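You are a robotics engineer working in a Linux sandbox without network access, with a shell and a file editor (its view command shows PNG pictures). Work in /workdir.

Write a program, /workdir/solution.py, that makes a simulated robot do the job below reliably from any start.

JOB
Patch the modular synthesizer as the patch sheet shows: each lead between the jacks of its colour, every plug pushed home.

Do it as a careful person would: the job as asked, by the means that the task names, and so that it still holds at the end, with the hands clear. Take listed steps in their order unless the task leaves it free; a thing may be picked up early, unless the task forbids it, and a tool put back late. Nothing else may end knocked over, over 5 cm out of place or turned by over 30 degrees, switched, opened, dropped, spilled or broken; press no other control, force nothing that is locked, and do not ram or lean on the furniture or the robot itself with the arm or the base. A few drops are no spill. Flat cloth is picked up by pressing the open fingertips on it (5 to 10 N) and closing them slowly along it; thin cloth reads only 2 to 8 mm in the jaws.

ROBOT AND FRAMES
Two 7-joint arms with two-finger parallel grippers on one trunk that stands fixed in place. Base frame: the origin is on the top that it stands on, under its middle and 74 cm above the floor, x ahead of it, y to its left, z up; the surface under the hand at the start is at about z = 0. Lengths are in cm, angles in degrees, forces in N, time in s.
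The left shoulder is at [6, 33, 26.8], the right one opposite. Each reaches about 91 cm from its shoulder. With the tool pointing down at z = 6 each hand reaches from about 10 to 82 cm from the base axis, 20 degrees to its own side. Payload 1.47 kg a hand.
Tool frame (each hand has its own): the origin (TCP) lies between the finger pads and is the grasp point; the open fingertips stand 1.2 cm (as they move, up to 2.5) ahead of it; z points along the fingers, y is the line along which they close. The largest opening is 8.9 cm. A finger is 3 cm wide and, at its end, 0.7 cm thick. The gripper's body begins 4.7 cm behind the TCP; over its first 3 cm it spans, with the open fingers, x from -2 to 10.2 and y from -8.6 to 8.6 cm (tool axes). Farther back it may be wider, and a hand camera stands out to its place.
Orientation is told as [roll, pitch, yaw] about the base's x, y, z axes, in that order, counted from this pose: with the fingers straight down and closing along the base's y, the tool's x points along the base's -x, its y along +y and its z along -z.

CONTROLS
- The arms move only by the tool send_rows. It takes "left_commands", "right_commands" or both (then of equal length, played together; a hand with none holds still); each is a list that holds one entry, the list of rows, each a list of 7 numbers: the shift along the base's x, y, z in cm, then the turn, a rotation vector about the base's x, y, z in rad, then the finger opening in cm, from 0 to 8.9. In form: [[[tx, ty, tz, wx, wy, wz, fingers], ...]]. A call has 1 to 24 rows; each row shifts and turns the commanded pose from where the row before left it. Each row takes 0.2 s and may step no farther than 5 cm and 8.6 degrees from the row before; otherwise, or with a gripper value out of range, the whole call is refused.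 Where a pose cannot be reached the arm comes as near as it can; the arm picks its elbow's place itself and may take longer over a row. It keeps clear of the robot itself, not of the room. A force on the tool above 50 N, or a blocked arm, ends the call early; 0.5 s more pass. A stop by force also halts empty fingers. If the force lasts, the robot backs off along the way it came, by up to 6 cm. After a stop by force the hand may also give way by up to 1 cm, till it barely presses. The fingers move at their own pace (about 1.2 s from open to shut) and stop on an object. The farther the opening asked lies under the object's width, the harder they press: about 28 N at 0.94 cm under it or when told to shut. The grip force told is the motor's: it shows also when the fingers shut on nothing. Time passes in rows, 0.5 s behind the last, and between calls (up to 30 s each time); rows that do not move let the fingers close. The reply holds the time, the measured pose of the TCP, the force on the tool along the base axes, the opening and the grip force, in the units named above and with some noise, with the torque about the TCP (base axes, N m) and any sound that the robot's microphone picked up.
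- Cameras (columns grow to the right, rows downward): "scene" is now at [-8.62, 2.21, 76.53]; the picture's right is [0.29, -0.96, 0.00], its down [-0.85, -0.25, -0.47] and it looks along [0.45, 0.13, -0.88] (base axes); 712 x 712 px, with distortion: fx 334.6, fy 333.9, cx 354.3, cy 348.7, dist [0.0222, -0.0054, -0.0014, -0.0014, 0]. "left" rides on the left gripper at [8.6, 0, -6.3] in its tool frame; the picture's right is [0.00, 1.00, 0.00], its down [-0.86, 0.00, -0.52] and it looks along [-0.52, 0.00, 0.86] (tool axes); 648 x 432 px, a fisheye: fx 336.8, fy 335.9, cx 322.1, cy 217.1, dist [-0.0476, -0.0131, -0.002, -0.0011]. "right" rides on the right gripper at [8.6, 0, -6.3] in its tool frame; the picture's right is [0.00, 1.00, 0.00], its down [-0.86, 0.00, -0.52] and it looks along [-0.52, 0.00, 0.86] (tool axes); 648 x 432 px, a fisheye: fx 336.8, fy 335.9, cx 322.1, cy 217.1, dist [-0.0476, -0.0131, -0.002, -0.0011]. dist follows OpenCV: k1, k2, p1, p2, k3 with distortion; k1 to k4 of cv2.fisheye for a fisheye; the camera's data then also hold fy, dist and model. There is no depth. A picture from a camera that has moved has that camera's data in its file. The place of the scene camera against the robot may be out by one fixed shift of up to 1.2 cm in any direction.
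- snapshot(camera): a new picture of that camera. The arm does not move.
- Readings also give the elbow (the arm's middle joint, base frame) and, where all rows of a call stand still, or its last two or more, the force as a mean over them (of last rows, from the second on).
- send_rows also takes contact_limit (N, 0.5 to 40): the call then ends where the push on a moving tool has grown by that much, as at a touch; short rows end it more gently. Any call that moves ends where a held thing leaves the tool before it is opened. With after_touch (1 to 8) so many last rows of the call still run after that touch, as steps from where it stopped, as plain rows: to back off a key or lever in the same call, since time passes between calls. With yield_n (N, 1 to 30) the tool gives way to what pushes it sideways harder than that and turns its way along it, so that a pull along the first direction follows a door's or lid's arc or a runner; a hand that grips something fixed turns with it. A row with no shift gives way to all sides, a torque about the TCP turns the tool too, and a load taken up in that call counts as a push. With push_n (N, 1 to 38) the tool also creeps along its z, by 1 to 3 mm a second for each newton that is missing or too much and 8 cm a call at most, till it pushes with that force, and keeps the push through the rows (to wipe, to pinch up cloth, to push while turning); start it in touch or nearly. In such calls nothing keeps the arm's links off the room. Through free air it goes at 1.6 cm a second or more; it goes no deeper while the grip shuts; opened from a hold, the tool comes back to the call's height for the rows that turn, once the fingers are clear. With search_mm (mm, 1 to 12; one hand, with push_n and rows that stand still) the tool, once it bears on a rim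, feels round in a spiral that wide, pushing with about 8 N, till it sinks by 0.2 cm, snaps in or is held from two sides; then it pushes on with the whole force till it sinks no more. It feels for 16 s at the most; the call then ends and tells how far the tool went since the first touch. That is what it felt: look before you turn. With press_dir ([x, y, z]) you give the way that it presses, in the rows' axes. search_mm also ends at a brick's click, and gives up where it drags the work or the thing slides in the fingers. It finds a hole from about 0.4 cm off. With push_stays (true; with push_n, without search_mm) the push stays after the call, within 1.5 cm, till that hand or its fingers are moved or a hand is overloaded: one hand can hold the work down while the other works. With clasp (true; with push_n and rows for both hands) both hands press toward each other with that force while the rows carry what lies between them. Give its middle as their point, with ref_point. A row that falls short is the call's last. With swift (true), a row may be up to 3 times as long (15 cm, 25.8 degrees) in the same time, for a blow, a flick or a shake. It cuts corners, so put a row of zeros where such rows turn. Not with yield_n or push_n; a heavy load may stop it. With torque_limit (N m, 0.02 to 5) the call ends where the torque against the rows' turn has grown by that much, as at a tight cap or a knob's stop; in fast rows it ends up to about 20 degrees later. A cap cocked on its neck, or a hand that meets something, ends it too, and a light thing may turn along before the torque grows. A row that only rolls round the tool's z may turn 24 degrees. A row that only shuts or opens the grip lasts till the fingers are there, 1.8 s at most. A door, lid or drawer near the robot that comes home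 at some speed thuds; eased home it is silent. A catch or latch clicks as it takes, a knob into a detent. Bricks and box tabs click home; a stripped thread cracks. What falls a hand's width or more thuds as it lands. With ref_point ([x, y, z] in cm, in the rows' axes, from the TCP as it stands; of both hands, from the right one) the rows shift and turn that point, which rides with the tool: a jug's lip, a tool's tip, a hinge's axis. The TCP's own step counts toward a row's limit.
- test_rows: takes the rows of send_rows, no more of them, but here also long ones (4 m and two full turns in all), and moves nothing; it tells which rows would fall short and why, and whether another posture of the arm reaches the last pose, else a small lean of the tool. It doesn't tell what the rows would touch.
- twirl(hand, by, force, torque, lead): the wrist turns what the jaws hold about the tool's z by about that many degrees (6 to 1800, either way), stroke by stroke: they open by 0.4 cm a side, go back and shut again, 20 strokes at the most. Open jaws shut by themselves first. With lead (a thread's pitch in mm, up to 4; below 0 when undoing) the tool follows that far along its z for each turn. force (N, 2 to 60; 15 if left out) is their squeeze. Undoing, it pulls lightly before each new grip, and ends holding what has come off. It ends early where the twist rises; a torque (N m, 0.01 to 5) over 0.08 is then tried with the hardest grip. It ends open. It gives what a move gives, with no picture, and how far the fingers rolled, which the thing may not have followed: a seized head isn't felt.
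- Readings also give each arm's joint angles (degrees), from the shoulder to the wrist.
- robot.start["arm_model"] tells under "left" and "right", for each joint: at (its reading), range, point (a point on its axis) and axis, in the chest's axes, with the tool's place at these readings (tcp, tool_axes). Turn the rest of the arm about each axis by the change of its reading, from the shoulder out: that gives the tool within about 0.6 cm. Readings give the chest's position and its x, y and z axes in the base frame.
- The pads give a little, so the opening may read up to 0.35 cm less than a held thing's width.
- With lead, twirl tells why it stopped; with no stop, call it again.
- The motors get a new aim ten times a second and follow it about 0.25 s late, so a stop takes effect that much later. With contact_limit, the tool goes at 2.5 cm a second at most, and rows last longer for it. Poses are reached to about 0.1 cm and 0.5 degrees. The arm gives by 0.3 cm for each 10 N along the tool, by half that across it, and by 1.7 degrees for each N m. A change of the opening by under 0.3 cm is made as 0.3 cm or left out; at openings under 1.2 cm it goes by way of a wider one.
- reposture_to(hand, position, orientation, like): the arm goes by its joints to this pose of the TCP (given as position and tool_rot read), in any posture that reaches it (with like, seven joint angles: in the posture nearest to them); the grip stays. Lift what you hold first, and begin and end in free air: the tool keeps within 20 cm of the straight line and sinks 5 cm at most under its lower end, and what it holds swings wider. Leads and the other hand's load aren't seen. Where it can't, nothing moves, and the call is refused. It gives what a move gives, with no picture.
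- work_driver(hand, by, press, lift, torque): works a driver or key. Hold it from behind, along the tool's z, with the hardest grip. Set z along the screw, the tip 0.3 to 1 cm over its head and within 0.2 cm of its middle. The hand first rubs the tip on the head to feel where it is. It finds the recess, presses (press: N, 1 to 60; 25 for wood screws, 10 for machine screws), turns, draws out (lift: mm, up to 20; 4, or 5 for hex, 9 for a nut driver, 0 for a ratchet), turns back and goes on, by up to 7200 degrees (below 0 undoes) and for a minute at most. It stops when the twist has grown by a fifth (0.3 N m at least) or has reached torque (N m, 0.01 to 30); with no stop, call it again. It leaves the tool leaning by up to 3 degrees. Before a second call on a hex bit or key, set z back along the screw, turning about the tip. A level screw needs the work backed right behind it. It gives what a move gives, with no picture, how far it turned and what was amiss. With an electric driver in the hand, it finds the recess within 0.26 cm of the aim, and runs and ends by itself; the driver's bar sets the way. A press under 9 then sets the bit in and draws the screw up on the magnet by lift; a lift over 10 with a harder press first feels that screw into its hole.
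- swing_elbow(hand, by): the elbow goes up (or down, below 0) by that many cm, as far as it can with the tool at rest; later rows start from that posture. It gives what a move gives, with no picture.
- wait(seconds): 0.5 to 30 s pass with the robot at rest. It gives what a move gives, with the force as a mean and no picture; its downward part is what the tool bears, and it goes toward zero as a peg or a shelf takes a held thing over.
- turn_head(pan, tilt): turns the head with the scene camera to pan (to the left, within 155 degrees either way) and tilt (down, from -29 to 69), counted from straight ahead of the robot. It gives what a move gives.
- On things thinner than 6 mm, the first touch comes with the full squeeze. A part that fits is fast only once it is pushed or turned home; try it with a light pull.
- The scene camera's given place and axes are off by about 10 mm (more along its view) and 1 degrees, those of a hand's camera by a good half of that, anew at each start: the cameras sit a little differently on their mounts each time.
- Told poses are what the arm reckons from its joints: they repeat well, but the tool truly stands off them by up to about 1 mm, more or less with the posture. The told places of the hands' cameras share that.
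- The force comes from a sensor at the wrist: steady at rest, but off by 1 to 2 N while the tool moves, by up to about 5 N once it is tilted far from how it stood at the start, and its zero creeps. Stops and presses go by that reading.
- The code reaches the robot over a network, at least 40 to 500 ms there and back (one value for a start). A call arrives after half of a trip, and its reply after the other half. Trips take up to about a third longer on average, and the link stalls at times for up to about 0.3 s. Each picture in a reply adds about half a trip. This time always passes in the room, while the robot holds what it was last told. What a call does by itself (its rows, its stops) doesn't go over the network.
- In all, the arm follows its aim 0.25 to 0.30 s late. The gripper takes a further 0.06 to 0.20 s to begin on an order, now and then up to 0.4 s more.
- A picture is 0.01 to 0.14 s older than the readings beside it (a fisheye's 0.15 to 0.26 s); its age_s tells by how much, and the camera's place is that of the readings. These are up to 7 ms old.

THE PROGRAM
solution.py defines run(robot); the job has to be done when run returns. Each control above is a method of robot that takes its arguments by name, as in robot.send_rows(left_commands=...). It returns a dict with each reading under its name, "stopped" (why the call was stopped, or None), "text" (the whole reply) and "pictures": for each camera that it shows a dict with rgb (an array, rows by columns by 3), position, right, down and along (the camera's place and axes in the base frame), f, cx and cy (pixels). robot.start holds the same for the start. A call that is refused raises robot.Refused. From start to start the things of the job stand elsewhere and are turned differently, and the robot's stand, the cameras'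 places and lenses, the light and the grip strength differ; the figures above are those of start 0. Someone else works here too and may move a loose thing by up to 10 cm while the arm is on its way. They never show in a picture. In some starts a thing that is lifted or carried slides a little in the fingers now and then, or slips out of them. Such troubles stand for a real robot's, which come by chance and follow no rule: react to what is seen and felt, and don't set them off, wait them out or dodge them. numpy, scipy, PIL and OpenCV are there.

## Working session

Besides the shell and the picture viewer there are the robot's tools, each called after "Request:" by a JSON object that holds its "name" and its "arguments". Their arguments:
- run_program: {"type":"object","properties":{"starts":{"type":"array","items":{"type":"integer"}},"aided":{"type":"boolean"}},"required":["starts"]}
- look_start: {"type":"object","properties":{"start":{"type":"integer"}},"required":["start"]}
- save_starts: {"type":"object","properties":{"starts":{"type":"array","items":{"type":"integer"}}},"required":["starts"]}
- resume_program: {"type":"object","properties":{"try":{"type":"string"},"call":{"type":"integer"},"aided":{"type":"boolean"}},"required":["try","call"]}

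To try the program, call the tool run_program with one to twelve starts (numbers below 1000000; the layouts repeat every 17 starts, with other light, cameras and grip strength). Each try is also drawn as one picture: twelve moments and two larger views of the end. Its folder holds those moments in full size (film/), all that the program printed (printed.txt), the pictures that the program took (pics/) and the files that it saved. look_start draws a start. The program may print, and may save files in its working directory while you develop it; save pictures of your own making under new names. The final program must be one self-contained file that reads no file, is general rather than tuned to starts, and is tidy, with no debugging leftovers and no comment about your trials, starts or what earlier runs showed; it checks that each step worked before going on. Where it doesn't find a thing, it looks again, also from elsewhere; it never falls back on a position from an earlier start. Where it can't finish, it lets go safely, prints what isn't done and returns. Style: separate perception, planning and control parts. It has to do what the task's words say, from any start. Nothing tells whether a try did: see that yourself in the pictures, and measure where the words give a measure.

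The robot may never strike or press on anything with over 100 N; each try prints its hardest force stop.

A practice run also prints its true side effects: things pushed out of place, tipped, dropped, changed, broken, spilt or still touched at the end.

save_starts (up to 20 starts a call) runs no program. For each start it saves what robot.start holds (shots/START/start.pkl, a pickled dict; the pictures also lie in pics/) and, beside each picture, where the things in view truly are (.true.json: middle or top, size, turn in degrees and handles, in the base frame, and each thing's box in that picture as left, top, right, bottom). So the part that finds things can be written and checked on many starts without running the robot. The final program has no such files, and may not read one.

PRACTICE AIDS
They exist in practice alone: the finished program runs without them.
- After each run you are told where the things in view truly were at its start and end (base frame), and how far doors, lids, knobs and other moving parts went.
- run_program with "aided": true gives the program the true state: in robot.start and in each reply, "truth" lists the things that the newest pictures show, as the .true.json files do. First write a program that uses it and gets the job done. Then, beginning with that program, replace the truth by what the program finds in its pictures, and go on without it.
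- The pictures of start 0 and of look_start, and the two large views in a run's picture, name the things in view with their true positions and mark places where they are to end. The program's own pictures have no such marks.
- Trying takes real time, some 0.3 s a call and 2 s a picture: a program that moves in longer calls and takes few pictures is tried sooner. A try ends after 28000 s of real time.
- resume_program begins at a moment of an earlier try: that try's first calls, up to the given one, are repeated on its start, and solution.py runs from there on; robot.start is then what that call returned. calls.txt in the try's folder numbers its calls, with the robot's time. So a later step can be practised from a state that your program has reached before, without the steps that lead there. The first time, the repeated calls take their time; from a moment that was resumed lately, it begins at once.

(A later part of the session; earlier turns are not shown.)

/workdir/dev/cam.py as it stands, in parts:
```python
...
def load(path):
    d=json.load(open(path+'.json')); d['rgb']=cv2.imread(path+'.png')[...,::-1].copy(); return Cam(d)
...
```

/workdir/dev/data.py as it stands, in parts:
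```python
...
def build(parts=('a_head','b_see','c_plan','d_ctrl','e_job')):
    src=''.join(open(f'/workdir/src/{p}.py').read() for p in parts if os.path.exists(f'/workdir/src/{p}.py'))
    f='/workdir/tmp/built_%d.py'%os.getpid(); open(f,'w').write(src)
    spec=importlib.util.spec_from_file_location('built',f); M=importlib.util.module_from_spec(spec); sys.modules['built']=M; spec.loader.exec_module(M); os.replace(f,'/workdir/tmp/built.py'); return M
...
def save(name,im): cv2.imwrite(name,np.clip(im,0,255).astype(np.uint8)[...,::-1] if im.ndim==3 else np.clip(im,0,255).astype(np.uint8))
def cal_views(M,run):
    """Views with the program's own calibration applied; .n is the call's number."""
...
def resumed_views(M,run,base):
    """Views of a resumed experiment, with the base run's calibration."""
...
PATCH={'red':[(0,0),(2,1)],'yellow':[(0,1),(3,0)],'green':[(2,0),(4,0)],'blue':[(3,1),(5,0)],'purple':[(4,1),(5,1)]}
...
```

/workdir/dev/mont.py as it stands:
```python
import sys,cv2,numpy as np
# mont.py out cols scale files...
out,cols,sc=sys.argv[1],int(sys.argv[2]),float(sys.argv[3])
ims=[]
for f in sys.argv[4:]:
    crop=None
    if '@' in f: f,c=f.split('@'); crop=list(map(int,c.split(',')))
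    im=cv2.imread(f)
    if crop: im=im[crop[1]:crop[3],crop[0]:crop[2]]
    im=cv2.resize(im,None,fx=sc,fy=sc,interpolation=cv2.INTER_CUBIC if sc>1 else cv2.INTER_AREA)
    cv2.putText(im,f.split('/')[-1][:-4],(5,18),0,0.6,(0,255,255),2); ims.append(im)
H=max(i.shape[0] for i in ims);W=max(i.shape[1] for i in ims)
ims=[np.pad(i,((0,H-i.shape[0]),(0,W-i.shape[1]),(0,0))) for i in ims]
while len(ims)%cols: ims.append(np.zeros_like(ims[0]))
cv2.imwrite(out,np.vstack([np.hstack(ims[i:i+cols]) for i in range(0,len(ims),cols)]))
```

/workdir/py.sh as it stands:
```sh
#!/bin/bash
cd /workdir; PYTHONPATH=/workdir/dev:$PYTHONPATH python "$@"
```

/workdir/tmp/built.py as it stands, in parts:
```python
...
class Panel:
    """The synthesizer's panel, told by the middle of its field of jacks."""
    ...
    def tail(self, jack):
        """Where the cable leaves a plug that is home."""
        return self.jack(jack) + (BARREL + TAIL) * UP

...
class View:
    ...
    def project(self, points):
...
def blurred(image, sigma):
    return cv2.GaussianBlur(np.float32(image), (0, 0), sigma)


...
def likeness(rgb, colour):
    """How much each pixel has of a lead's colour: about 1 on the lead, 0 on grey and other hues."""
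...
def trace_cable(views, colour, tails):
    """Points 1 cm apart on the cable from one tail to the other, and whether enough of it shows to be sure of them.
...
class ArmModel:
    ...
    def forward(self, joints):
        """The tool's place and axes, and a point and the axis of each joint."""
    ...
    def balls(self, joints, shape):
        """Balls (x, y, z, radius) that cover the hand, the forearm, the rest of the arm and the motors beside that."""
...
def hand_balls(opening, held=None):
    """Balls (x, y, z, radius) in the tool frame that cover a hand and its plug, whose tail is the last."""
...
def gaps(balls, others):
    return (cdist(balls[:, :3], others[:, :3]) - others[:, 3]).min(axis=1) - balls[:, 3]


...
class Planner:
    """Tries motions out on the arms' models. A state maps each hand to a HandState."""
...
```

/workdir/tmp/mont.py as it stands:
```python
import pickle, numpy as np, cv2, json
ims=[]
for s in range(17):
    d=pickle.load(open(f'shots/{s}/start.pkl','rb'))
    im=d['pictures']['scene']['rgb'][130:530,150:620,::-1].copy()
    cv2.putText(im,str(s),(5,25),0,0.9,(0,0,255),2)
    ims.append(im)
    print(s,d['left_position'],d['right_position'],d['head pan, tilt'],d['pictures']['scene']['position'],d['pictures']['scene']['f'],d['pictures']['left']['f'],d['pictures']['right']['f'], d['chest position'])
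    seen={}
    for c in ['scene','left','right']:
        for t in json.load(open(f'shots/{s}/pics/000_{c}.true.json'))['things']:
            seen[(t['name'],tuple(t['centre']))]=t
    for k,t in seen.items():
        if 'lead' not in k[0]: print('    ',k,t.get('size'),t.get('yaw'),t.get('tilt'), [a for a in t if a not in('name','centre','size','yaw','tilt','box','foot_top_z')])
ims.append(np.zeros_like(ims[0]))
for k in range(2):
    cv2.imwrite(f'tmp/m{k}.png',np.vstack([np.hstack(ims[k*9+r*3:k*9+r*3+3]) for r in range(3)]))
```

```bash
cd /workdir; cat src/b_see.py
```

```text
# =============================================================================
# Perception
# =============================================================================

class Mount:
    """Where a hand camera sits in the tool frame; the rows of axes are right, down and along."""

    def __init__(self, place, axes):
        self.place, self.axes = place, axes

    @staticmethod
    def told(picture, tool_place, tool):
        place, axes = told_pose(picture)
        return Mount((place - tool_place) @ tool, axes @ tool)

    def moved(self, change):
        return Mount(self.place + change[:3], Rotation.from_rotvec(change[3:]).as_matrix() @ self.axes)


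def told_pose(picture):
    axes = np.array([picture["right"], picture["down"], picture["along"]], float)
    return np.array(picture["position"], float), Rotation.from_matrix(axes).as_matrix()


class View:
    """A picture with its camera's pose and lens."""

    def __init__(self, picture, gain, mount=None, tool_frame=None):
        self.rgb = np.asarray(picture["rgb"], np.float32) * np.float32(gain)
        self.focal = np.array([picture["f"], picture.get("fy", picture["f"])])
        self.centre = np.array([picture["cx"], picture["cy"]])
        self.dist = np.r_[picture.get("dist", []), np.zeros(5)][:5]
        self.fisheye = picture.get("model") == "fisheye"
        self.tool_frame = tool_frame
        self.place, self.axes = told_pose(picture)
        if mount is not None:
            self.remount(mount)

    def remount(self, mount):
        tool_place, tool = self.tool_frame
        self.place, self.axes = tool_place + tool @ mount.place, mount.axes @ tool.T

    def project(self, points):
        local = (np.asarray(points, float) - self.place) @ self.axes.T
        k = self.dist
        radius = np.hypot(local[..., :1], local[..., 1:2]) + 1e-9
        angle = np.arctan2(radius, local[..., 2:])
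        if self.fisheye:
            a2 = angle ** 2
            flat = local[..., :2] / radius * angle * (1 + a2 * (k[0] + a2 * (k[1] + a2 * (k[2] + a2 * k[3]))))
        else:
            flat = local[..., :2] / np.maximum(local[..., 2:], 1e-6)
            r2 = (flat ** 2).sum(axis=-1, keepdims=True)
            skew = np.array([k[3], k[2]])
            flat = flat * (1 + r2 * (k[0] + r2 * (k[1] + r2 * k[4])) + 2 * (flat @ skew)[..., None]) + r2 * skew
        return np.where(angle < 1.0, flat * self.focal + self.centre, -1e3)

    def shows(self, points, border=2.0):
        pixels = self.project(points)
        return np.all((pixels > border) & (pixels < np.array(self.rgb.shape[1::-1]) - 1 - border), axis=-1)

    def sample(self, image, points):
        return read_pixels(image, self.project(points))


def read_pixels(image, pixels):
    pixels = np.float32(pixels)
    return cv2.remap(image, pixels[..., 0], pixels[..., 1], cv2.INTER_LINEAR)


def grid(first, second, cell):
    """Two coordinate planes over the spans (from, to), in steps of cell."""
    return np.meshgrid(*(np.linspace(a, b, round(abs(b - a) / cell) + 1) for a, b in (first, second)), indexing="ij")


def blurred(image, sigma):
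    return cv2.GaussianBlur(np.float32(image), (0, 0), sigma)


def disc(diameter):
    size = 2 * int(diameter / 2) + 1
    return cv2.getStructuringElement(cv2.MORPH_ELLIPSE, (size, size))


def likeness(rgb, colour):
    """How much each pixel has of a lead's colour: about 1 on the lead, 0 on grey and other hues."""
    hue, strength = COLOURS[colour]
    red, green, blue = np.moveaxis(rgb, -1, 0)
    a, b = red - (green + blue) / 2, (green - blue) * 0.866
    cos, sin, _ = heading(hue)
    along, across = a * cos + b * sin, np.abs(b * cos - a * sin)
    return np.float32(np.clip((along - 1.2 * across) / (rgb.max(axis=-1) + 8.0) / strength, 0.0, 1.3))


def best_match(image, pattern):
    scores = cv2.matchTemplate(np.float32(image), np.float32(pattern), cv2.TM_CCOEFF_NORMED)
    _, score, _, (column, row) = cv2.minMaxLoc(np.nan_to_num(scores, posinf=0.0))
    return score, row, column


# ---- The synthesizer --------------------------------------------------------

def panel_pattern(cell):
    """How light the panel is, with its row of light and dark modules: (back, left, lightness)."""
    back, left = grid((9.2, -3.6), (16.4, -16.4), cell)
    column, aside = np.divmod(left + 3 * COLUMN_PITCH, COLUMN_PITCH)
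    aside -= COLUMN_PITCH / 2
    label = (np.abs(back - 5.05) < 0.6) & (np.abs(aside) < 2.4)
    knob = np.hypot(back - ROW_PITCH / 2 - KNOB_BEHIND, aside) < 1.0
    return back, left, blurred(np.where(label, 0.8 - 0.6 * (column % 2), column % 2) * ~knob, 0.25 / cell)


def lightness(view):
    return blurred(np.log(view.rgb.mean(axis=2) + 15.0), 1.0)


def find_panel(view, around=(30.0, 23.0), reach=(25.0, 37.0), least=0.65):
    """The panel's rough pose near a place, or None if its pattern matches less well than `least`."""
    cell = 0.4
    back, left, pattern = panel_pattern(cell)
    grey, found = lightness(view), []
    backs, lefts = grid(*((part.max() + far, part.min() - far) for part, far in zip((back, left), reach)), cell)
    for yaw in np.arange(-30.0, 31.0, 2.0):
        points = Panel([*around, PANEL_HEIGHT], yaw).point(backs, lefts)
        score, row, column = best_match(np.where(view.shows(points), view.sample(grey, points), grey.mean()), pattern)
        found.append((score, yaw, points[row + round(back[0, 0] / cell), column + round(left[0, 0] / cell)]))
    score, yaw, middle = max(found, key=lambda match: match[0])
    return Panel(middle, yaw) if score > least else None


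def pattern_match(views):
    """A measure of how well the views show the panel's pattern at a pose."""
    (back, left, pattern), greys = panel_pattern(0.2), [lightness(view) for view in views]

    def match(panel):
        points = panel.point(back, left)
        shown = [view.shows(points) for view in views]
        return np.mean([np.corrcoef(view.sample(grey, points)[part], pattern[part])[0, 1] * np.sqrt(part.mean())
                        if part.mean() > 0.1 else 0.0 for view, grey, part in zip(views, greys, shown)])

    return match


def modules_agree(view, panel):
    """Whether the modules show as this pose tells, rather than a row or a column of jacks off."""
    match = pattern_match([view])
    scores = [match(Panel(panel.point(rows * ROW_PITCH, columns * COLUMN_PITCH), panel.yaw))
              for rows, columns in itertools.product((0, -1, 1), repeat=2)]
    return scores[0] > max(0.3, *scores[1:])


def refind_panel(views, panel):
    """The panel's pose by its pattern, wherever it has gone since it stood as given; or None."""
    match = pattern_match(views)
    found = filter(None, (find_panel(view, panel.middle[:2], (12.0, 12.0), 0.3) for view in views))
    rough = max([panel] + [Panel(each.point(0.0, columns * COLUMN_PITCH), each.yaw)
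                           for each in found for columns in (0, -2, 2)], key=match)

    def posed(values):
        return Panel(np.r_[rough.middle[:2] + values[:2], PANEL_HEIGHT], rough.yaw + 4.0 * values[2])

    best = minimize(lambda values: -match(posed(values)), np.zeros(3), method="Nelder-Mead",
                    options={"initial_simplex": 0.4 * np.eye(4, 3), "xatol": 0.01, "fatol": 0.001})
    return posed(best.x) if -best.fun > 0.38 else None


def find_jacks(view, panel, reach, jacks=JACKS):
    """The pixels of those jacks that show as a dark hole in a light ring near their places."""
    cell, half = 1 / 30, 14
    ring_y, ring_x = grid((-half, half), (-half, half), 1)
    radius, angle = np.hypot(ring_x, ring_y) * cell, np.arctan2(ring_y, ring_x)
    hole, kernels = radius < 0.14, []
    for sector in np.arange(8) * np.pi / 4:
        arc = (np.cos(angle - sector) > 0.8) & (radius > 0.3) & (radius < 0.45)
        kernels.append(np.float32(arc / arc.sum() - hole / hole.sum()))
    span = (round(reach / cell) + half) * cell
    back, left = grid((span, -span), (span, -span), cell)
    grey, found = np.log(view.rgb.mean(axis=2) + 10.0), {}
    for jack in jacks:
        points = Panel(panel.jack(jack), panel.yaw).point(back, left)
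        if not view.shows(points).all():
            continue
        image = view.sample(grey, points)
        scores = np.min([cv2.filter2D(image, -1, kernel) for kernel in kernels], axis=0)[half:-half, half:-half]
        _, score, _, (column, row) = cv2.minMaxLoc(scores)
        if score > 0.4:
            window = np.s_[row:row + 2 * half + 1, column:column + 2 * half + 1]
            near = image[window]
            level = (near[hole].mean() + np.median(near[(radius > 0.3) & (radius < 0.45)])) / 2
            weight = np.maximum(level - near, 0.0) * (radius < 0.27)
            found[jack] = view.project(np.tensordot(weight, points[window], 2) / weight.sum())
    return found


def fit_panel(views, panel, mount, jacks, least):
    """Fits the panel's pose to the jacks in the views, and with it the camera's mount if one is given.

    Gives (panel, mount), or None if fewer than `least` jacks a view agree. Few jacks are only sought nearby."""
    def posed(values):
        moved = mount.moved(values[4:]) if mount else None
        for view in views if mount else ():
            view.remount(moved)
        return Panel(panel.middle + values[:3], panel.yaw + values[3]), moved

    def misses(values):
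        fitted = posed(values)[0]
        return np.array([view.project(fitted.jack(jack)) - pixel for view, jack, pixel in seen])

    doubt = np.array([3.0, 3.0, 0.5, 5.0] + [1.0] * 3 + [0.02] * 3 if mount else [3.0, 3.0, 0.5, 5.0])
    values = np.zeros(len(doubt))
    for reach in (1.7, 0.7, 0.3) if least >= 3 else (0.5, 0.3):
        fitted = posed(values)[0]
        seen = [(view, *item) for view in views for item in find_jacks(view, fitted, reach, jacks).items()]
        if len(seen) < least:
            return None
        values = least_squares(lambda v: np.r_[misses(v).ravel(), 0.3 * v / doubt], values, x_scale=doubt,
                               loss="soft_l1" if reach > 1.0 else "cauchy", f_scale=0.5).x
    agreeing = np.sum(np.linalg.norm(misses(values), axis=1) < 1.2)
    return posed(values) if agreeing >= max(least * len(views), 0.7 * len(seen)) else None


def neutral_gain(views, panel):
    """The gains of red, green and blue that make the panel's light grey modules grey."""
    back, aside = grid((2.5, -3.0), (-2.2, 2.2), 0.5)
    points = np.concatenate([panel.point(back, (2.5 - column) * COLUMN_PITCH + aside) for column in (0, 4)])
    rgb = np.concatenate([view.sample(view.rgb, points)[view.shows(points)] for view in views]) + 1.0
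    return 1.0 / np.median(rgb / rgb.mean(axis=1, keepdims=True), axis=0)


# ---- The patch sheet --------------------------------------------------------

def find_sheet(view, panel):
    """The pose of the sheet behind the panel by its diagram of the modules, or None."""
    cell = 0.25

    def marks(image):
        return blurred(image, 0.45 / cell) - blurred(image, 1.5 / cell)

    v, u = grid((SHEET_FRAME[1] + 0.5, SHEET_FRAME[0] - 0.5), (-20.5, 20.5), cell)
    aside = u % SHEET_PITCH - SHEET_PITCH / 2
    drawn = np.any([np.hypot(aside, v - row) < 0.85 for row in (*SHEET_ROWS, SHEET_KNOBS)], axis=0)
    lines = (np.abs(aside) > SHEET_PITCH / 2 - cell) | np.any([np.abs(v - edge) < cell for edge in SHEET_FRAME], axis=0)
    pattern = marks(-np.maximum(drawn * (np.abs(u) < 3 * SHEET_PITCH), 0.3 * lines))
    dark = np.log(view.rgb.min(axis=2) + 25.0)

    def matched(sheet, sideways, upward):
        vs, us = grid((v[0, 0] + upward, v[-1, 0] - upward), (u[0, 0] - sideways, u[0, -1] + sideways), cell)
        points = sheet.point(us, vs)
        image = np.where(view.shows(points), view.sample(dark, points), np.median(dark))
        score, row, column = best_match(np.clip(marks(image), -0.3, 0.3), pattern)
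        return score, Sheet(sheet.point(column * cell - sideways, upward - row * cell), sheet.yaw)

    foot = panel.middle * [1.0, 1.0, 0.0]
    found = [matched(Sheet(foot + [behind, 0.0, 0.0], yaw), 25.0, 2.0)
             for behind in np.arange(12.0, 44.0, 2.0) for yaw in np.arange(-18.0, 19.0, 6.0)]
    score, sheet = max(found, key=lambda match: match[0])
    for step in (1.0, 0.5, 0.25):
        found = [matched(Sheet(sheet.foot + back * step * unit(sheet.point(0.0, 19.0) - view.place),
                               sheet.yaw + 2.5 * step * yaw), 1.0, 1.0) for back in (-1, 0, 1) for yaw in (-1, 0, 1)]
        score, sheet = max(found, key=lambda match: match[0])
    return sheet if score > 0.55 else None


def read_patch(view, sheet):
    """The two jacks of each colour on the sheet, or None unless all twelve can be read."""
    cell = 0.1
    v, u = grid((1.4, -1.4), (-1.4, 1.4), cell)
    vs, us = grid((SHEET_FRAME[1], SHEET_FRAME[0]), (-19.0, 19.0), 0.5)
    rgb = view.sample(view.rgb, sheet.point(us, vs)).reshape(-1, 3)
    paper = np.median(rgb[rgb.sum(axis=1) >= np.median(rgb.sum(axis=1))], axis=0) + 1.0
    patch = {}
    for jack in JACKS:
        points = sheet.point(u + sheet.disc(jack)[0], v + sheet.disc(jack)[1])
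        if not view.shows(points).all():
            return None
        rgb = view.sample(view.rgb, points) * (200.0 / paper)
        scores = {colour: cv2.erode(likeness(blurred(rgb, 1.5), colour), disc(0.9 / cell), borderValue=0).max()
                  for colour in COLOURS}
        colour = max(scores, key=scores.get)
        if scores[colour] > 0.45:
            patch.setdefault(colour, []).append(jack)
        elif np.median(rgb.min(axis=2)[np.hypot(u, v) < 0.6]) < 100.0:
            return None
    return patch if patch and all(len(jacks) == 2 for jacks in patch.values()) else None


# ---- The leads --------------------------------------------------------------

def colour_map(view, colour, points, cell):
    """The likeness over a plane of points, less what broad things behind the lead have of it."""
    image = blurred(view.sample(likeness(blurred(view.rgb, 0.7), colour), points), 0.08 / cell)
    broad = np.minimum(cv2.morphologyEx(image, cv2.MORPH_OPEN, disc(2.6 / cell)), 0.7)
    return (image - broad) / (1.0 - broad)


def spot_plugs(view, colour, middle, first, second, half, hanging=False):
    """Plugs of a colour in a square of the plane through middle, the clearest first.

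    A lying plug points away from its cable, a hanging one against the plane's second direction."""
    cell = 0.1
    a, b = grid((-half, half), (-half, half), cell)
    points = middle + a[..., None] * first + b[..., None] * second
    image = colour_map(view, colour, points, cell)
    thick = cv2.morphologyEx(image, cv2.MORPH_OPEN, disc(0.9 / cell))
    level = np.clip(0.6 * cv2.dilate(thick, np.ones((41, 41))), 0.18, 0.42)
    count, labels = cv2.connectedComponents(np.uint8(thick > level))
    found = []
    for label in range(1, count):
        cells = np.argwhere(labels == label)
        if not 1.2 < len(cells) * cell ** 2 < 7.5:
            continue
        centre = cells.mean(axis=0)
        spread, axes = np.linalg.eigh(np.cov(cells.T))
        width, length = np.sqrt(12.0 * spread) * cell
        if not (width < 1.9 and 1.9 < length < 5.0 and length > 1.6 * width):
            continue
        beyond = length / 2 + np.array([0.5, 0.8, 1.1, 1.4])
        fan = np.multiply.outer(np.linspace(-0.35, 0.35, 7), axes[:, 0])
        ends = [np.mean(read_pixels(image, (centre + (beyond[:, None, None] * sign * axes[:, 1] + fan) / cell)
                                    [..., ::-1]).max(axis=1)) for sign in (1.0, -1.0)]
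        if abs(axes[1, 1]) < 0.35 if hanging else max(ends) < 0.25 or max(ends) - min(ends) < 0.15:
            continue
        way = axes[:, 1] * np.sign(-axes[1, 1] if hanging else ends[1] - ends[0])
        front = centre * cell - half + way * length / 2
        score = thick[labels == label].mean() + abs(ends[0] - ends[1])
        found.append((score, Plug(middle + front @ [first, second], way @ [first, second])))
    return [plug for _, plug in sorted(found, key=lambda item: -item[0])]


def outline(view, plug):
    """Points on the outline of a plug's barrel, and for each the way out of it."""
    side = unit(np.cross(plug.way, view.place - plug.behind(BARREL / 2)))
    near = np.cross(side, plug.way)
    stations = plug.behind(np.linspace(0.4, BARREL - 0.3, 8))
    front_rim = near * np.tanh(8.0 * unit(plug.front - view.place) @ plug.way)
    rim = [plug.front + (BARREL_R - 0.05) * (np.sin(a) * side + np.cos(a) * front_rim) for a in (-0.7, -0.5, 0.5, 0.7)]
    return (np.r_[stations + BARREL_R * side, stations - BARREL_R * side, rim],
            np.array([side] * 8 + [-side] * 8 + [plug.way] * 4))


def edges_near(image, pixels, normals, reach):
    """How far along each normal a lead ends, or NaN. The image holds the likeness, red, green and blue.

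    The edge is sought where the likeness falls off, and placed where the colours change most."""
    steps = np.arange(-reach - 3.0, reach + 3.01, 0.25)
    along = normals[:, ::-1] * [1.0, -1.0]
    profile = np.mean([read_pixels(image, (pixels + k * along)[:, None] + steps[:, None] * normals[:, None])
                       for k in (-1.0, 0.0, 1.0)], axis=0)
    change, steps = profile[:, :-8] - profile[:, 8:], steps[4:-4]
    fall = change[..., 0] * (np.abs(steps) <= reach)
    best = steps[(fall * np.exp(-0.3 * (steps / reach) ** 2)).argmax(axis=1), None]
    contrast = np.linalg.norm(change[..., 1:], axis=2) * (np.abs(steps - best) < 3.0) * (change[..., 0] > 0.0)
    weight = np.maximum(contrast - 0.6 * contrast.max(axis=1, keepdims=True), 0.0) + 1e-9
    return np.where(fall.max(axis=1) > 0.1, weight @ steps / weight.sum(axis=1), np.nan)


def fit_plug(views, colour, plug, doubt):
    """Fits a plug to its barrel's outline in the views, or gives None if that does not show.

    doubt: how far its place (three values) and its way (three values) may be from the given ones."""
    doubt = np.r_[doubt, 0.15]
    images = [np.dstack([likeness(rgb, colour), rgb]) for rgb in (blurred(view.rgb, 0.7) for view in views)]

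    def posed(values):
        return Plug(plug.front + values[:3], plug.way + values[3:6])

    def misses(values):
        return np.concatenate([((view.project(outline(view, posed(values))[0]) - pixels) * normals).sum(axis=1)
                               + values[6] - edges for view, (pixels, normals, edges) in zip(views, seen)])

    values = np.zeros(7)
    for reach in (0.45, 0.3, 0.15):
        seen = []
        for view, image in zip(views, images):
            points, outward = outline(view, posed(values))
            pixels = view.project(points)
            normals = view.project(points + 0.01 * outward) - pixels
            normals /= np.linalg.norm(normals, axis=1, keepdims=True) + 1e-9
            scale = view.focal[0] / np.linalg.norm(plug.front - view.place)
            seen.append((pixels, normals, edges_near(image, pixels, normals, max(2.0, round(reach * scale)))))
        values = least_squares(lambda v: np.r_[np.nan_to_num(misses(v)), 0.4 * v / doubt], values,
                               x_scale=doubt, loss="soft_l1", f_scale=0.6).x
    good = (np.abs(np.nan_to_num(misses(values), nan=9.0)) < 1.5).reshape(len(views), -1)
    sides_show = np.all(good[:, :8].sum(axis=1) >= 4) and np.all(good[:, 8:16].sum(axis=1) >= 4)
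    return posed(values) if sides_show and good[:, 16:].sum() >= 2 else None


def find_lying(view, colour, middle, half, panel):
    """The plugs of a colour that lie near a place, on the table, in a tray or on the panel."""
    found = []
    for on_panel, height in ((False, LYING_HEIGHT), (True, panel.middle[2] + BARREL_R)):
        for rough in spot_plugs(view, colour, np.r_[middle[:2], height], heading(0.0), heading(90.0), half):
            plug = fit_plug([view], colour, rough, [1.0, 1.0, 0.01, 0.2, 0.2, 0.001])
            if plug and panel.carries(plug.behind(BARREL / 2)) == on_panel:
                found.append(plug)
    return found


def find_hanging(view, colour, expected):
    """The plug of a colour that hangs about as expected, or somewhat farther, nearer or more tilted; or None."""
    sight = expected.behind(BARREL / 2) - view.place
    side = unit(np.cross(sight, expected.way))
    for tilt, share in itertools.product((0.0, 35.0, -35.0), (1.0, 1.25, 0.8)):
        upward = Rotation.from_rotvec(np.radians(tilt) * side).apply(-expected.way)
        for rough in spot_plugs(view, colour, view.place + share * sight, side, upward, 10.0, hanging=True):
            plug = fit_plug([view], colour, rough, [2.0, 2.0, 2.0, 0.15, 0.15, 0.15])
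            if plug:
                return plug
    return None


def triangulate(sightings, colour):
    """A hanging plug from how it shows in two views: where the sight lines cross, then fitted to both."""
    views, plugs = zip(*sightings)
    sights = [unit(plug.front - view.place) for view, plug in sightings]
    across = [np.eye(3) - np.outer(sight, sight) for sight in sights]
    front = np.linalg.lstsq(sum(across), sum(a @ view.place for a, view in zip(across, views)), rcond=None)[0]
    way = np.cross(*(np.cross(sight, plug.way) for sight, plug in zip(sights, plugs)))
    return fit_plug(views, colour, Plug(front, -way * np.sign(way[2])), [1.0, 1.0, 1.0, 0.1, 0.1, 0.1])


def barrel_ends(view, colour, plug):
    """How far behind their places on the plug's axis the front and the rear of its barrel show, or None."""
    side = unit(np.cross(plug.way, view.place - plug.front))
    near = np.cross(side, plug.way)
    image, cell = likeness(blurred(view.rgb, 0.7), colour), 0.02
    slides = np.arange(-2.2, 2.21, cell)

    def rise(station, asides, facing):
        points = [plug.behind(station + slides) + aside * side + facing * np.sqrt(BARREL_R ** 2 - aside ** 2) * near
                  for aside in asides]
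        profile = np.minimum(view.sample(image, np.array(points)), 0.6).mean(axis=0)
        return np.correlate(np.pad(profile, (15, 14), "edge"), np.repeat([-1.0, 1.0], 15) / 15)

    front, rear = rise(0.0, (-0.08, 0.0, 0.08), 1.0), -rise(BARREL, (-0.42, 0.42), -1.0)
    spread = round(0.5 / cell)
    best = np.argmax(front + 0.5 * cv2.dilate(np.float32(rear), np.ones((2 * spread + 1, 1))).ravel())
    if front[best] < 0.25:
        return None
    return slides[best], slides[np.argmax(rear - (np.abs(np.arange(len(rear)) - best) > spread))]


def stands_in(view, colour, place):
    """How much of a barrel of this colour shows upright over a jack, from 0 to 1."""
    plug = Plug(place, -UP)
    side = unit(np.cross(UP, view.place - place))
    points = np.array([plug.behind(np.linspace(0.3, BARREL, 12)) + aside * side for aside in (-0.3, 0.0, 0.3)])
    return np.mean(view.sample(likeness(blurred(view.rgb, 0.7), colour), points) > 0.4)


def is_empty(views, panel, jack, colour):
    """Whether a jack's hole shows and its plug does not."""
    return (all(stands_in(view, colour, panel.jack(jack)) < 0.5 for view in views)
            and any(find_jacks(view, panel, 0.5, [jack]) for view in views))


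def trace_cable(views, colour, tails):
    """Points 1 cm apart on the cable from one tail to the other, and whether enough of it shows to be sure of them.

    Many curves are grown step by step, and those that keep best to its colour in all views are kept."""
    images = [np.minimum(likeness(blurred(view.rgb, 0.7), colour) / 0.8, 1.0) for view in views]
    misses = [1.0 - (blurred(image, 1.0) + blurred(cv2.dilate(image, np.ones((3, 3))), 1.5)) / 2 for image in images]
    bends = np.unique(np.multiply.outer((0.3, 0.6), list(itertools.product((-1, 0, 1), repeat=3))).reshape(-1, 3), axis=0)
    curves, costs = np.array([[tails[0] - UP, tails[0]]]), np.zeros((1, 1))
    for remaining in range(CABLE - 1, -1, -1):
        last = curves[:, -1:] - curves[:, -2:-1]
        steps = (last + bends) / np.linalg.norm(last + bends, axis=2, keepdims=True)
        ends = curves[:, -1:] + steps
        too_far = np.maximum(np.linalg.norm(ends - tails[1], axis=2) - remaining, 0.0)
        costs = costs + ((steps - last) ** 2).sum(axis=2) + 5.0 * too_far
        costs += sum(np.where(view.shows(ends), view.sample(miss, ends), 0.7) for view, miss in zip(views, misses))
        best, ends = np.argsort(costs.ravel())[:6000], ends.reshape(-1, 3)
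        distinct = np.unique(np.round(ends[best] / 0.35) @ [1.0, 1e3, 1e6], return_index=True)[1]
        best = best[np.sort(distinct)[:600]]
        curves = np.concatenate([curves[best // len(bends)], ends[best, None]], axis=1)
        costs = costs.ravel()[best, None]
    return curves[0, 1:], costs[0, 0] < 0.5 * CABLE * len(views)
```

View /workdir/runs/037_start2/film/11_1287s.png

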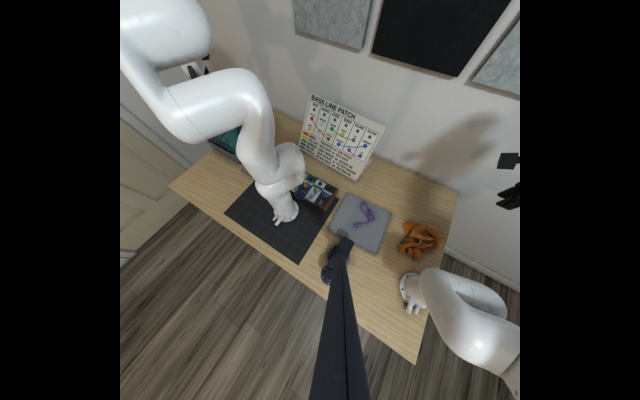

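```bash
cd /workdir; python dev/mont.py tmp/m.png 2 1.3 runs/037_start2/pics/{708,711,714,717}_left.png
```

```text
(no output)
```

View /workdir/tmp/m.png

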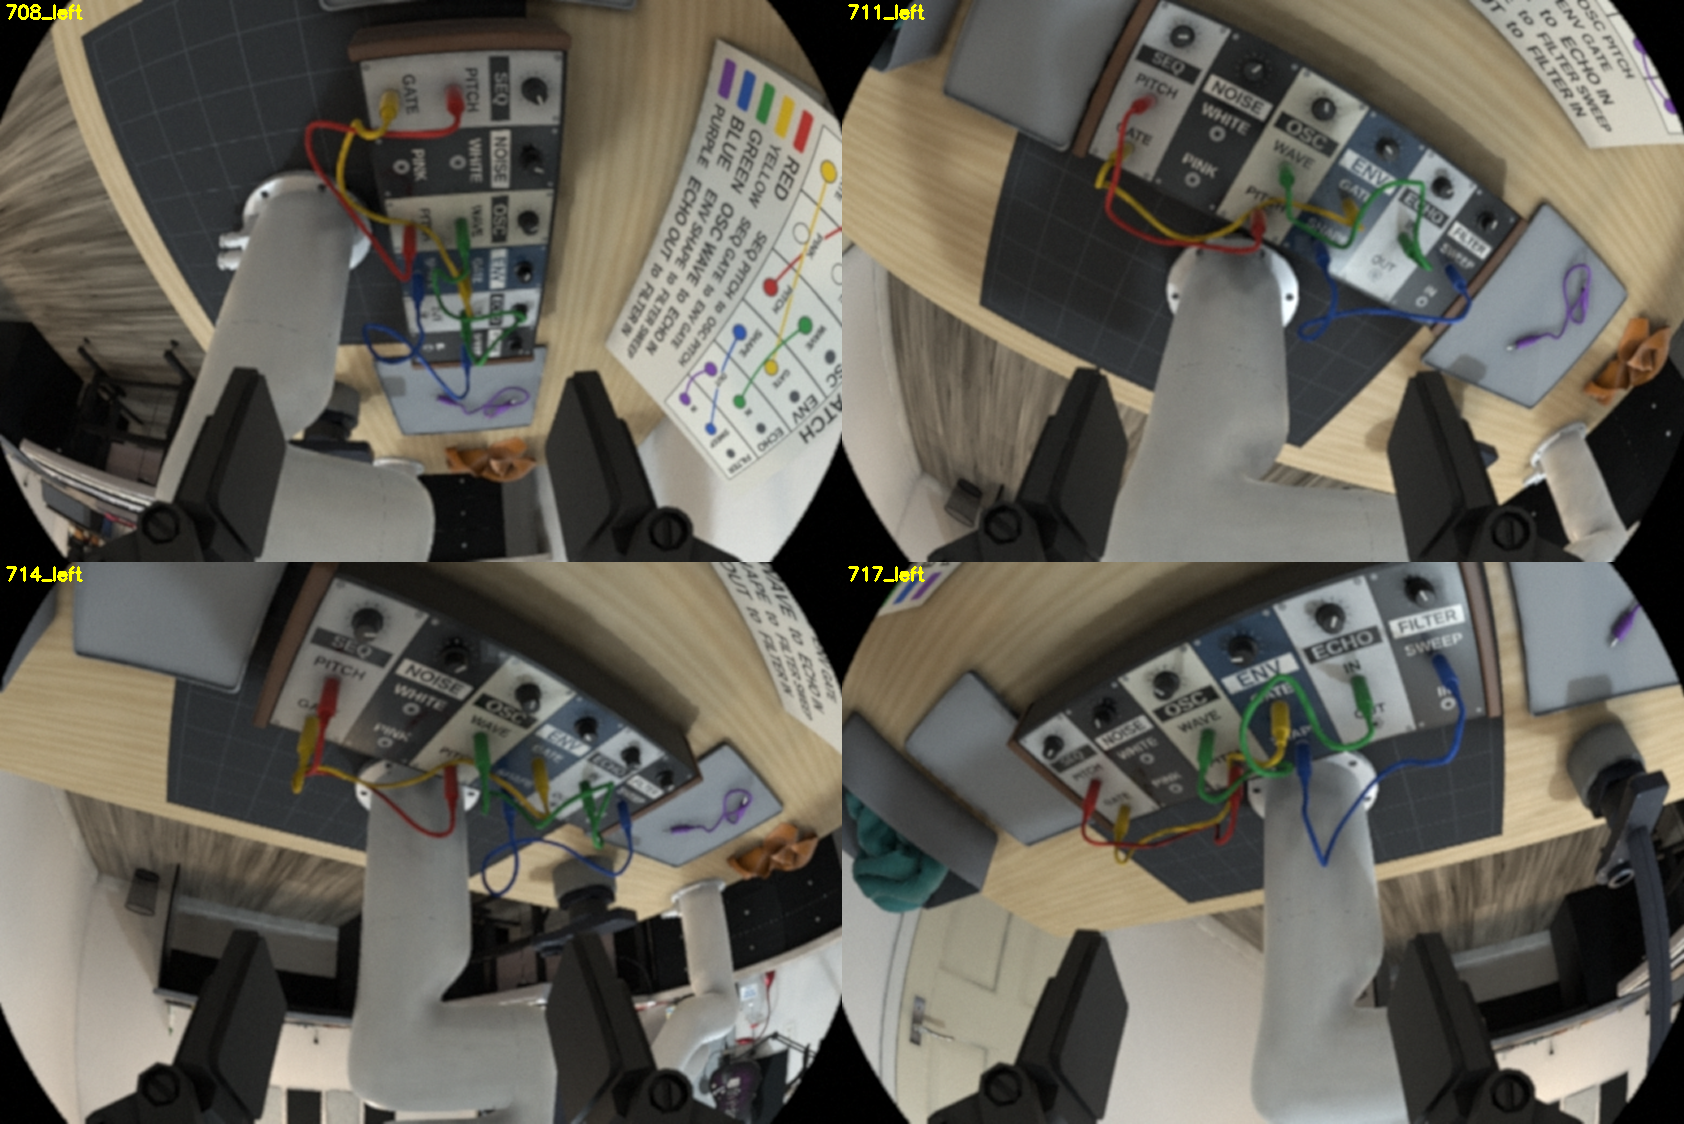

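```bash
cd /workdir; cat dev/state.py; cat dev/data.py | head -60; cat > tmp/rest.py <<'EOF'
import sys,pickle,numpy as np
from data import build
M=build(); np.set_printoptions(precision=1,suppress=True,linewidth=200)
run=sys.argv[1]
log=pickle.load(open(run+'/log.pkl','rb')); notes=pickle.load(open(run+'/notes.pkl','rb'))
cab=[n for n in notes if n['name']=='inspect' and n.get('out')][-1]['out'][0]
pl=M.Planner(log[0][2]); d=[l[2] for l in log if 'left_position' in l[2]][-1]
j=np.array(d['left_joint angles']); print(j)
parts=pl.models['left'].balls(j,M.hand_balls(7))
print(parts[3]); print(pl.models['left'].forward(j)[3][1])
for c,p in cab.items():
    p=np.array(p); print(c,'top',p[p[:,2].argmax()],'nearest',p[np.linalg.norm(p[:,:2]-[6,33],axis=1).argmin()], 'motor gap',M.gaps(np.c_[p,np.zeros(len(p))],parts[3]).min().round(1))
print(np.array(cab['blue']).T)
EOF
./py.sh tmp/rest.py runs/037_start2
```

```text
"""Restores a Job at a call of a logged run, for offline planning."""
import sys,pickle,numpy as np; sys.path.insert(0,'/workdir/dev')
from data import *
np.set_printoptions(precision=1,suppress=True,linewidth=220)
def restore(M,run,call):
    log=pickle.load(open(run+'/log.pkl','rb')); notes=pickle.load(open(run+'/notes.pkl','rb'))
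    class R: start=log[0][2]
    job=M.Job(R); a=job.arms; a.readings=[d for k,kw,d in log[:call+1] if 'left_position' in d][-1]
    done=[n for n in notes if n.get('n1',1e9)<=call]; last=max([n for n in done if 'held' in n],key=lambda n:(n['n1'],-n['n0']))
    for nm,kw,d in log[:call+1]:
        for h in M.HANDS:
            if h+'_commands' in kw and nm=='send_rows': a.opening[h]=kw[h+'_commands'][0][-1][6]
    for h in M.HANDS:
        a.mounts[h]=M.Mount(*last['mounts'][h][1:]); g=last['held'][h]; a.held[h]=g and M.Plug(*g[1:]); a.yaw[h]=a.reading(h,'tool_rot')[2]
    for n in notes:
        if n['name']=='insert' and 'error' not in n and n['n1']-2<=call: job.scout.seated[n['args'][3]]=n['args'][2]
        if n['name']=='unplug' and n['n1']<=call and 'error' not in n: job.scout.seated.pop(n['args'][3],None)
    job.scout.place_synth(M.Panel(*[n for n in done if n['name']=='place_synth'][-1]['args'][1][1:]))
    job.planner.room.put_sheet(M.Sheet(*[n for n in done if n['name']=='find_sheet' and n.get('out')][-1]['out'][1:])); job.patch=PATCH
    return job,log,notes
def errors(run,text):
    notes=pickle.load(open(run+'/notes.pkl','rb')); out=[]; 
    for n in notes:
        if text in n.get('error',''): out.append(n)
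    return out
def why(M,pl,state,ways,margin=0.0):
    poses=M.sampled({h:state[h].pose for h in ways},ways,3.0); joints={h:state[h].joints for h in M.HANDS}
    needed=np.minimum(pl.clearances(state,joints,ways)-0.3,margin); N=len(next(iter(poses.values())))
    for row in range(1,N):
        for h in ways:
            j=pl.models[h].reach(poses[h][row],joints[h])
            if j is None: return 'ik %s row %d/%d %s %s'%(h,row,N,poses[h][row],joints[h])
            joints[h]=j
        c=pl.clearances(state,joints,ways)
        if np.any(c<needed):
            i=np.argmin(c-needed); n=len(state[h].shape); return 'clear row %d/%d idx %d (tool %d) %.1f %s %s'%(row,N,i,n,c[i],poses[h][row],joints[h])
    return 'ok'
import pickle, glob, cv2, numpy as np, importlib.util, sys, os
from scipy.spatial.transform import Rotation
def build(parts=('a_head','b_see','c_plan','d_ctrl','e_job')):
    src=''.join(open(f'/workdir/src/{p}.py').read() for p in parts if os.path.exists(f'/workdir/src/{p}.py'))
    f='/workdir/tmp/built_%d.py'%os.getpid(); open(f,'w').write(src)
    spec=importlib.util.spec_from_file_location('built',f); M=importlib.util.module_from_spec(spec); sys.modules['built']=M; spec.loader.exec_module(M); os.replace(f,'/workdir/tmp/built.py'); return M
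def load_log(run):
    log=pickle.load(open(run+'/log.pkl','rb')); files=sorted(glob.glob(run+'/pics/*.png'),key=lambda f:int(f.split('/')[-1].split('_')[0]))
    q={c:[f for f in files if f.endswith(c+'.png')] for c in('left','right','scene')}
    for n,kw,d in log:
        for c,p in d.get('pictures',{}).items():
            p['file']=q[c].pop(0); p['rgb']=cv2.imread(p['file'])[...,::-1].copy()
    return log
def frame(r,h): return np.array(r[h+'_position'],float),Rotation.from_euler('xyz',r[h+'_tool_rot'],degrees=True).as_matrix()*[-1,1,-1]
def views(M,run):
    log=load_log(run); st=log[0][2]; now=st; out=[]
    mounts={h:M.Mount.told(st['pictures'][h],*frame(st,h)) for h in M.HANDS}
    for n,kw,d in log[1:]:
        if 'left_position' in d: now=d
        if n=='snapshot':
            c=kw['camera']; p=d['pictures'][c]
            v=M.View(p,np.ones(3)) if c=='scene' else M.View(p,np.ones(3),mounts[c],frame(now,c))
            v.cam=c; v.file=p['file']; v.truth=d.get('truth'); v.now=now; v.pic=p; out.append(v)
    return out,mounts,log
def save(name,im): cv2.imwrite(name,np.clip(im,0,255).astype(np.uint8)[...,::-1] if im.ndim==3 else np.clip(im,0,255).astype(np.uint8))
def cal_views(M,run):
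    """Views with the program's own calibration applied; .n is the call's number."""
    V,mounts,log=views(M,run); notes=pickle.load(open(run+'/notes.pkl','rb'))
    last=[n for n in notes if 'mounts' in n]; last=max(last,key=lambda n:n['n1'])
    idx=[i for i,(n,kw,d) in enumerate(log) if n=='snapshot']
    for v,i in zip(V,idx):
        v.n=i
        if v.cam!='scene': v.remount(M.Mount(*last['mounts'][v.cam][1:])); v.rgb*=np.float32(last['gains'][v.cam])
    return {v.n:v for v in V},notes,log
def resumed_views(M,run,base):
    """Views of a resumed experiment, with the base run's calibration."""
    log=pickle.load(open(run+'/log.pkl','rb')); notes=pickle.load(open(base+'/notes.pkl','rb'))
    last=max([n for n in notes if 'mounts' in n],key=lambda n:n['n1']); files=sorted(glob.glob(run+'/pics/*.png'),key=lambda f:int(f.split('/')[-1].split('_')[0]))
    out=[]; now=None
    for n,kw,d in log[1:]:
        if 'left_position' in d: now=d
        if n=='snapshot': out.append((kw['camera'],d,now))
    V=[]
    for (c,d,now),f in zip(out,files[-len(out):]):
        p=d['pictures'][c]; p['rgb']=cv2.imread(f)[...,::-1].copy()
        v=M.View(p,np.ones(3)) if c=='scene' else M.View(p,last['gains'][c],M.Mount(*last['mounts'][c][1:]),frame(now,c)); v.file=f; v.truth=d.get('truth'); V.append(v)
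    panel=M.Panel(*[n for n in notes if n['name']=='place_synth'][-1]['args'][1][1:])
    return V,panel
PATCH={'red':[(0,0),(2,1)],'yellow':[(0,1),(3,0)],'green':[(2,0),(4,0)],'blue':[(3,1),(5,0)],'purple':[(4,1),(5,1)]}
def draw_cables(M,V,panel,cables,name):
    col={'red':(255,0,0),'yellow':(200,170,0),'green':(0,160,0),'blue':(0,0,255),'purple':(170,0,200)}
    ims=[]
    for v in V:
        im=np.clip(v.rgb,0,255).astype(np.uint8).copy()
        for c,P in cables.items():
            for p in v.project(P[::max(1,len(P)//40)]): cv2.circle(im,(int(round(p[0])),int(round(p[1]))),1,(255,255,255),-1)
        ims.append(im)
    im=np.full((432,648,3),255,np.uint8); s=10
    top=lambda p:(int(210-(p[1]-panel.middle[1])*s),int(150-(p[0]-panel.middle[0])*s)); side=lambda p:(int(550+(p[0]-panel.middle[0])*s),int(420-p[2]*s))
    cv2.circle(im,top([6,33]),46,(0,0,0),1); cv2.rectangle(im,side([1.4,0,0]),side([10.6,0,26]),(0,0,0),1)
[-63.8  -9.5  -3.3  99.   -0.3  90.4  67.8]
[[11.4 31.1 56.6  7.5]
 [11.4 30.9 49.2  7.5]
 [11.4 30.7 41.7  7.5]
 [11.4 30.5 34.3  7.5]
 [11.4 30.4 26.8  7.5]]
[-0.9  0.4  0. ]
red top [15.9 36.8 11.4] nearest [11.3 40.3  6.1] motor gap 9.8
yellow top [20.4 31.5 10.3] nearest [12.4 39.1  5.8] motor gap 11.4
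green top [21.8 28.8 12.3] nearest [17.6 34.1  6.1] motor gap 10.5
blue top [18.8 21.4 12.1] nearest [13.3 27.5  8.9] motor gap 9.8
[[16.4 15.9 15.2 14.5 13.8 13.3 13.2 13.3 13.9 14.5 15.3 15.8 16.5 17.  17.7 18.2 18.8 19.6 20.2 20.5 20.5 20.5 20.5 20.3 20.1 20.  19.7 19.9 20.2 20.3 20.5]
 [30.5 30.  29.3 28.6 28.  27.5 26.8 26.  25.2 24.4 24.  23.7 23.2 22.8 22.5 22.  21.4 20.7 20.2 19.9 19.6 19.6 19.6 19.4 19.  18.1 17.3 17.3 18.  18.8 19.5]
 [ 8.9  9.7  9.9  9.9  9.6  8.9  8.1  7.6  7.4  7.7  8.2  8.9  9.5 10.3 10.9 11.6 12.1 12.1 11.5 10.6  9.6  8.6  7.6  6.7  5.8  5.5  6.1  7.   7.6  8.2  8.9]]
```

```bash
cd /workdir; sed -n 60,80p dev/data.py; cat > tmp/tr.py <<'EOF'
import sys,pickle,numpy as np,cv2
from data import *
M=build(); np.set_printoptions(precision=1,suppress=True,linewidth=200)
run=sys.argv[1]; k=int(sys.argv[2]); colour=sys.argv[3]
V,notes,log=cal_views(M,run)
n=[n for n in notes if n['name']=='inspect' and n.get('out')][k]
vs=[V[i] for i in sorted(V) if n['n0']<i<=n['n1']]
panel=M.Panel(*[x for x in notes if x['name']=='place_synth' and x['n1']<=n['n1']][-1]['args'][1][1:])
tails=np.array([panel.tail(j) for j in PATCH[colour]])
P,ok=M.trace_cable(vs,colour,tails); print(P.T,ok)
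ims=[]
for v in vs:
    im=np.clip(v.rgb,0,255).astype(np.uint8).copy()
    for p in v.project(P): cv2.circle(im,(int(round(p[0])),int(round(p[1]))),1,(255,255,0),-1)
    lk=np.minimum(M.likeness(M.blurred(v.rgb,0.7),colour)/0.8,1)
    ims.append(np.vstack([im[:330,100:560],np.dstack([lk*255]*3)[:330,100:560]]))
save('tmp/m.png',np.hstack(ims))
EOF
./py.sh tmp/tr.py runs/037_start2 -1 blue
```

```text
    cv2.circle(im,top([6,33]),46,(0,0,0),1); cv2.rectangle(im,side([1.4,0,0]),side([10.6,0,26]),(0,0,0),1)
    for j in M.JACKS: cv2.circle(im,top(panel.jack(j)),4,(0,0,0),1); cv2.circle(im,side(panel.jack(j)),4,(0,0,0),1)
    for c,P in cables.items():
        for f in(top,side):
            for p in P: cv2.circle(im,f(p),1,col[c],-1)
    ims.append(im)
    ims=[cv2.resize(i,None,fx=.75,fy=.75,interpolation=cv2.INTER_AREA) for i in ims]
    while len(ims)%3: ims.append(0*ims[0])
    save(name,np.vstack([np.hstack(ims[i:i+3]) for i in range(0,len(ims),3)]))
[[16.4 15.9 15.2 14.5 13.8 13.3 13.2 13.3 13.9 14.5 15.3 15.8 16.5 17.  17.7 18.2 18.8 19.6 20.2 20.5 20.5 20.5 20.5 20.3 20.1 20.  19.7 19.9 20.2 20.3 20.5]
 [30.5 30.  29.3 28.6 28.  27.5 26.8 26.  25.2 24.4 24.  23.7 23.2 22.8 22.5 22.  21.4 20.7 20.2 19.9 19.6 19.6 19.6 19.4 19.  18.1 17.3 17.3 18.  18.8 19.5]
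 [ 8.9  9.7  9.9  9.9  9.6  8.9  8.1  7.6  7.4  7.7  8.2  8.9  9.5 10.3 10.9 11.6 12.1 12.1 11.5 10.6  9.6  8.6  7.6  6.7  5.8  5.5  6.1  7.   7.6  8.2  8.9]] True
```

View /workdir/tmp/m.png

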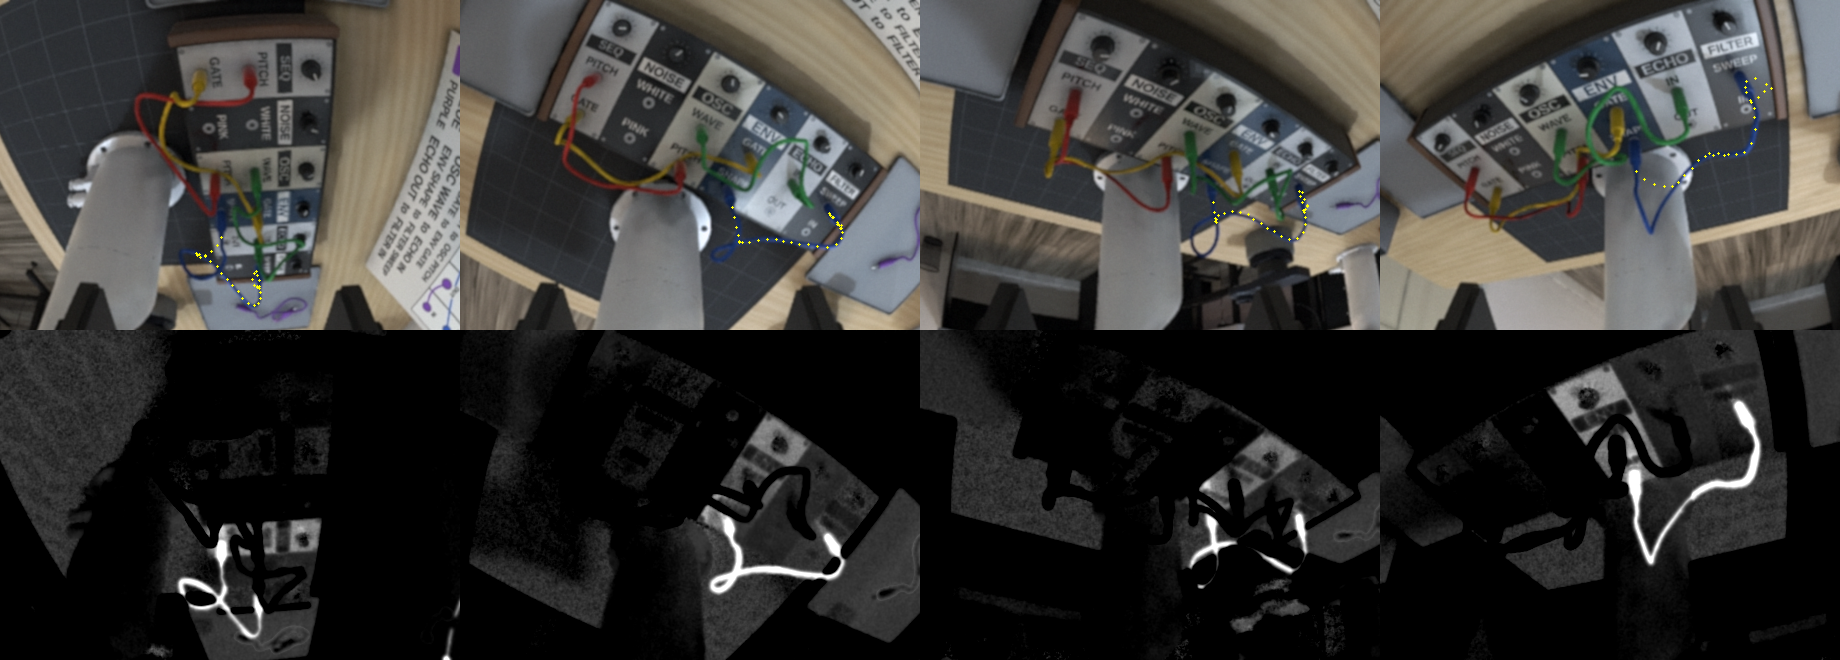

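```bash
cd /workdir; nproc; cat > tmp/mkinsp.py <<'EOF'
import sys,pickle,glob,numpy as np,cv2
from data import *
M=build(); out=[]
for run in sorted(glob.glob('runs/037*'))+sorted(glob.glob('runs/04*')):
    try: V,notes,log=cal_views(M,run)
    except Exception as e: print(run,e); continue
    for k,n in enumerate([n for n in notes if n['name']=='inspect' and n.get('out')]):
        vs=[V[i] for i in sorted(V) if n['n0']<i<=n['n1']]
        panel=[x for x in notes if x['name']=='place_synth' and x['n1']<=n['n1']][-1]['args'][1][1:]
        out.append(dict(run=run,k=k,panel=panel,colours=list(n['out'][0]),views=[dict(rgb=np.float16(v.rgb),focal=v.focal,centre=v.centre,dist=v.dist,fisheye=True,place=v.place,axes=v.axes) for v in vs]))
for run,base in (('033_start74','027_start74'),('034_start70','027_start70'),('035_start70','027_start70'),('036_start52','024_start52')):
    V,panel=resumed_views(M,'runs/'+run,'runs/'+base)
    print(run,len(V))
    for k in range(len(V)//4):
        vs=V[4*k:4*k+4]
        out.append(dict(run='runs/'+run,k=k,panel=(panel.middle,panel.yaw),colours=list(PATCH),views=[dict(rgb=np.float16(v.rgb),focal=v.focal,centre=v.centre,dist=v.dist,fisheye=True,place=v.place,axes=v.axes) for v in vs]))
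pickle.dump(out,open('tmp/insp.pkl','wb')); print(len(out),sum(len(o['colours']) for o in out))
EOF
./py.sh tmp/mkinsp.py
```

```text
2
033_start74 12
034_start70 28
035_start70 8
036_start52 16
50 200
```

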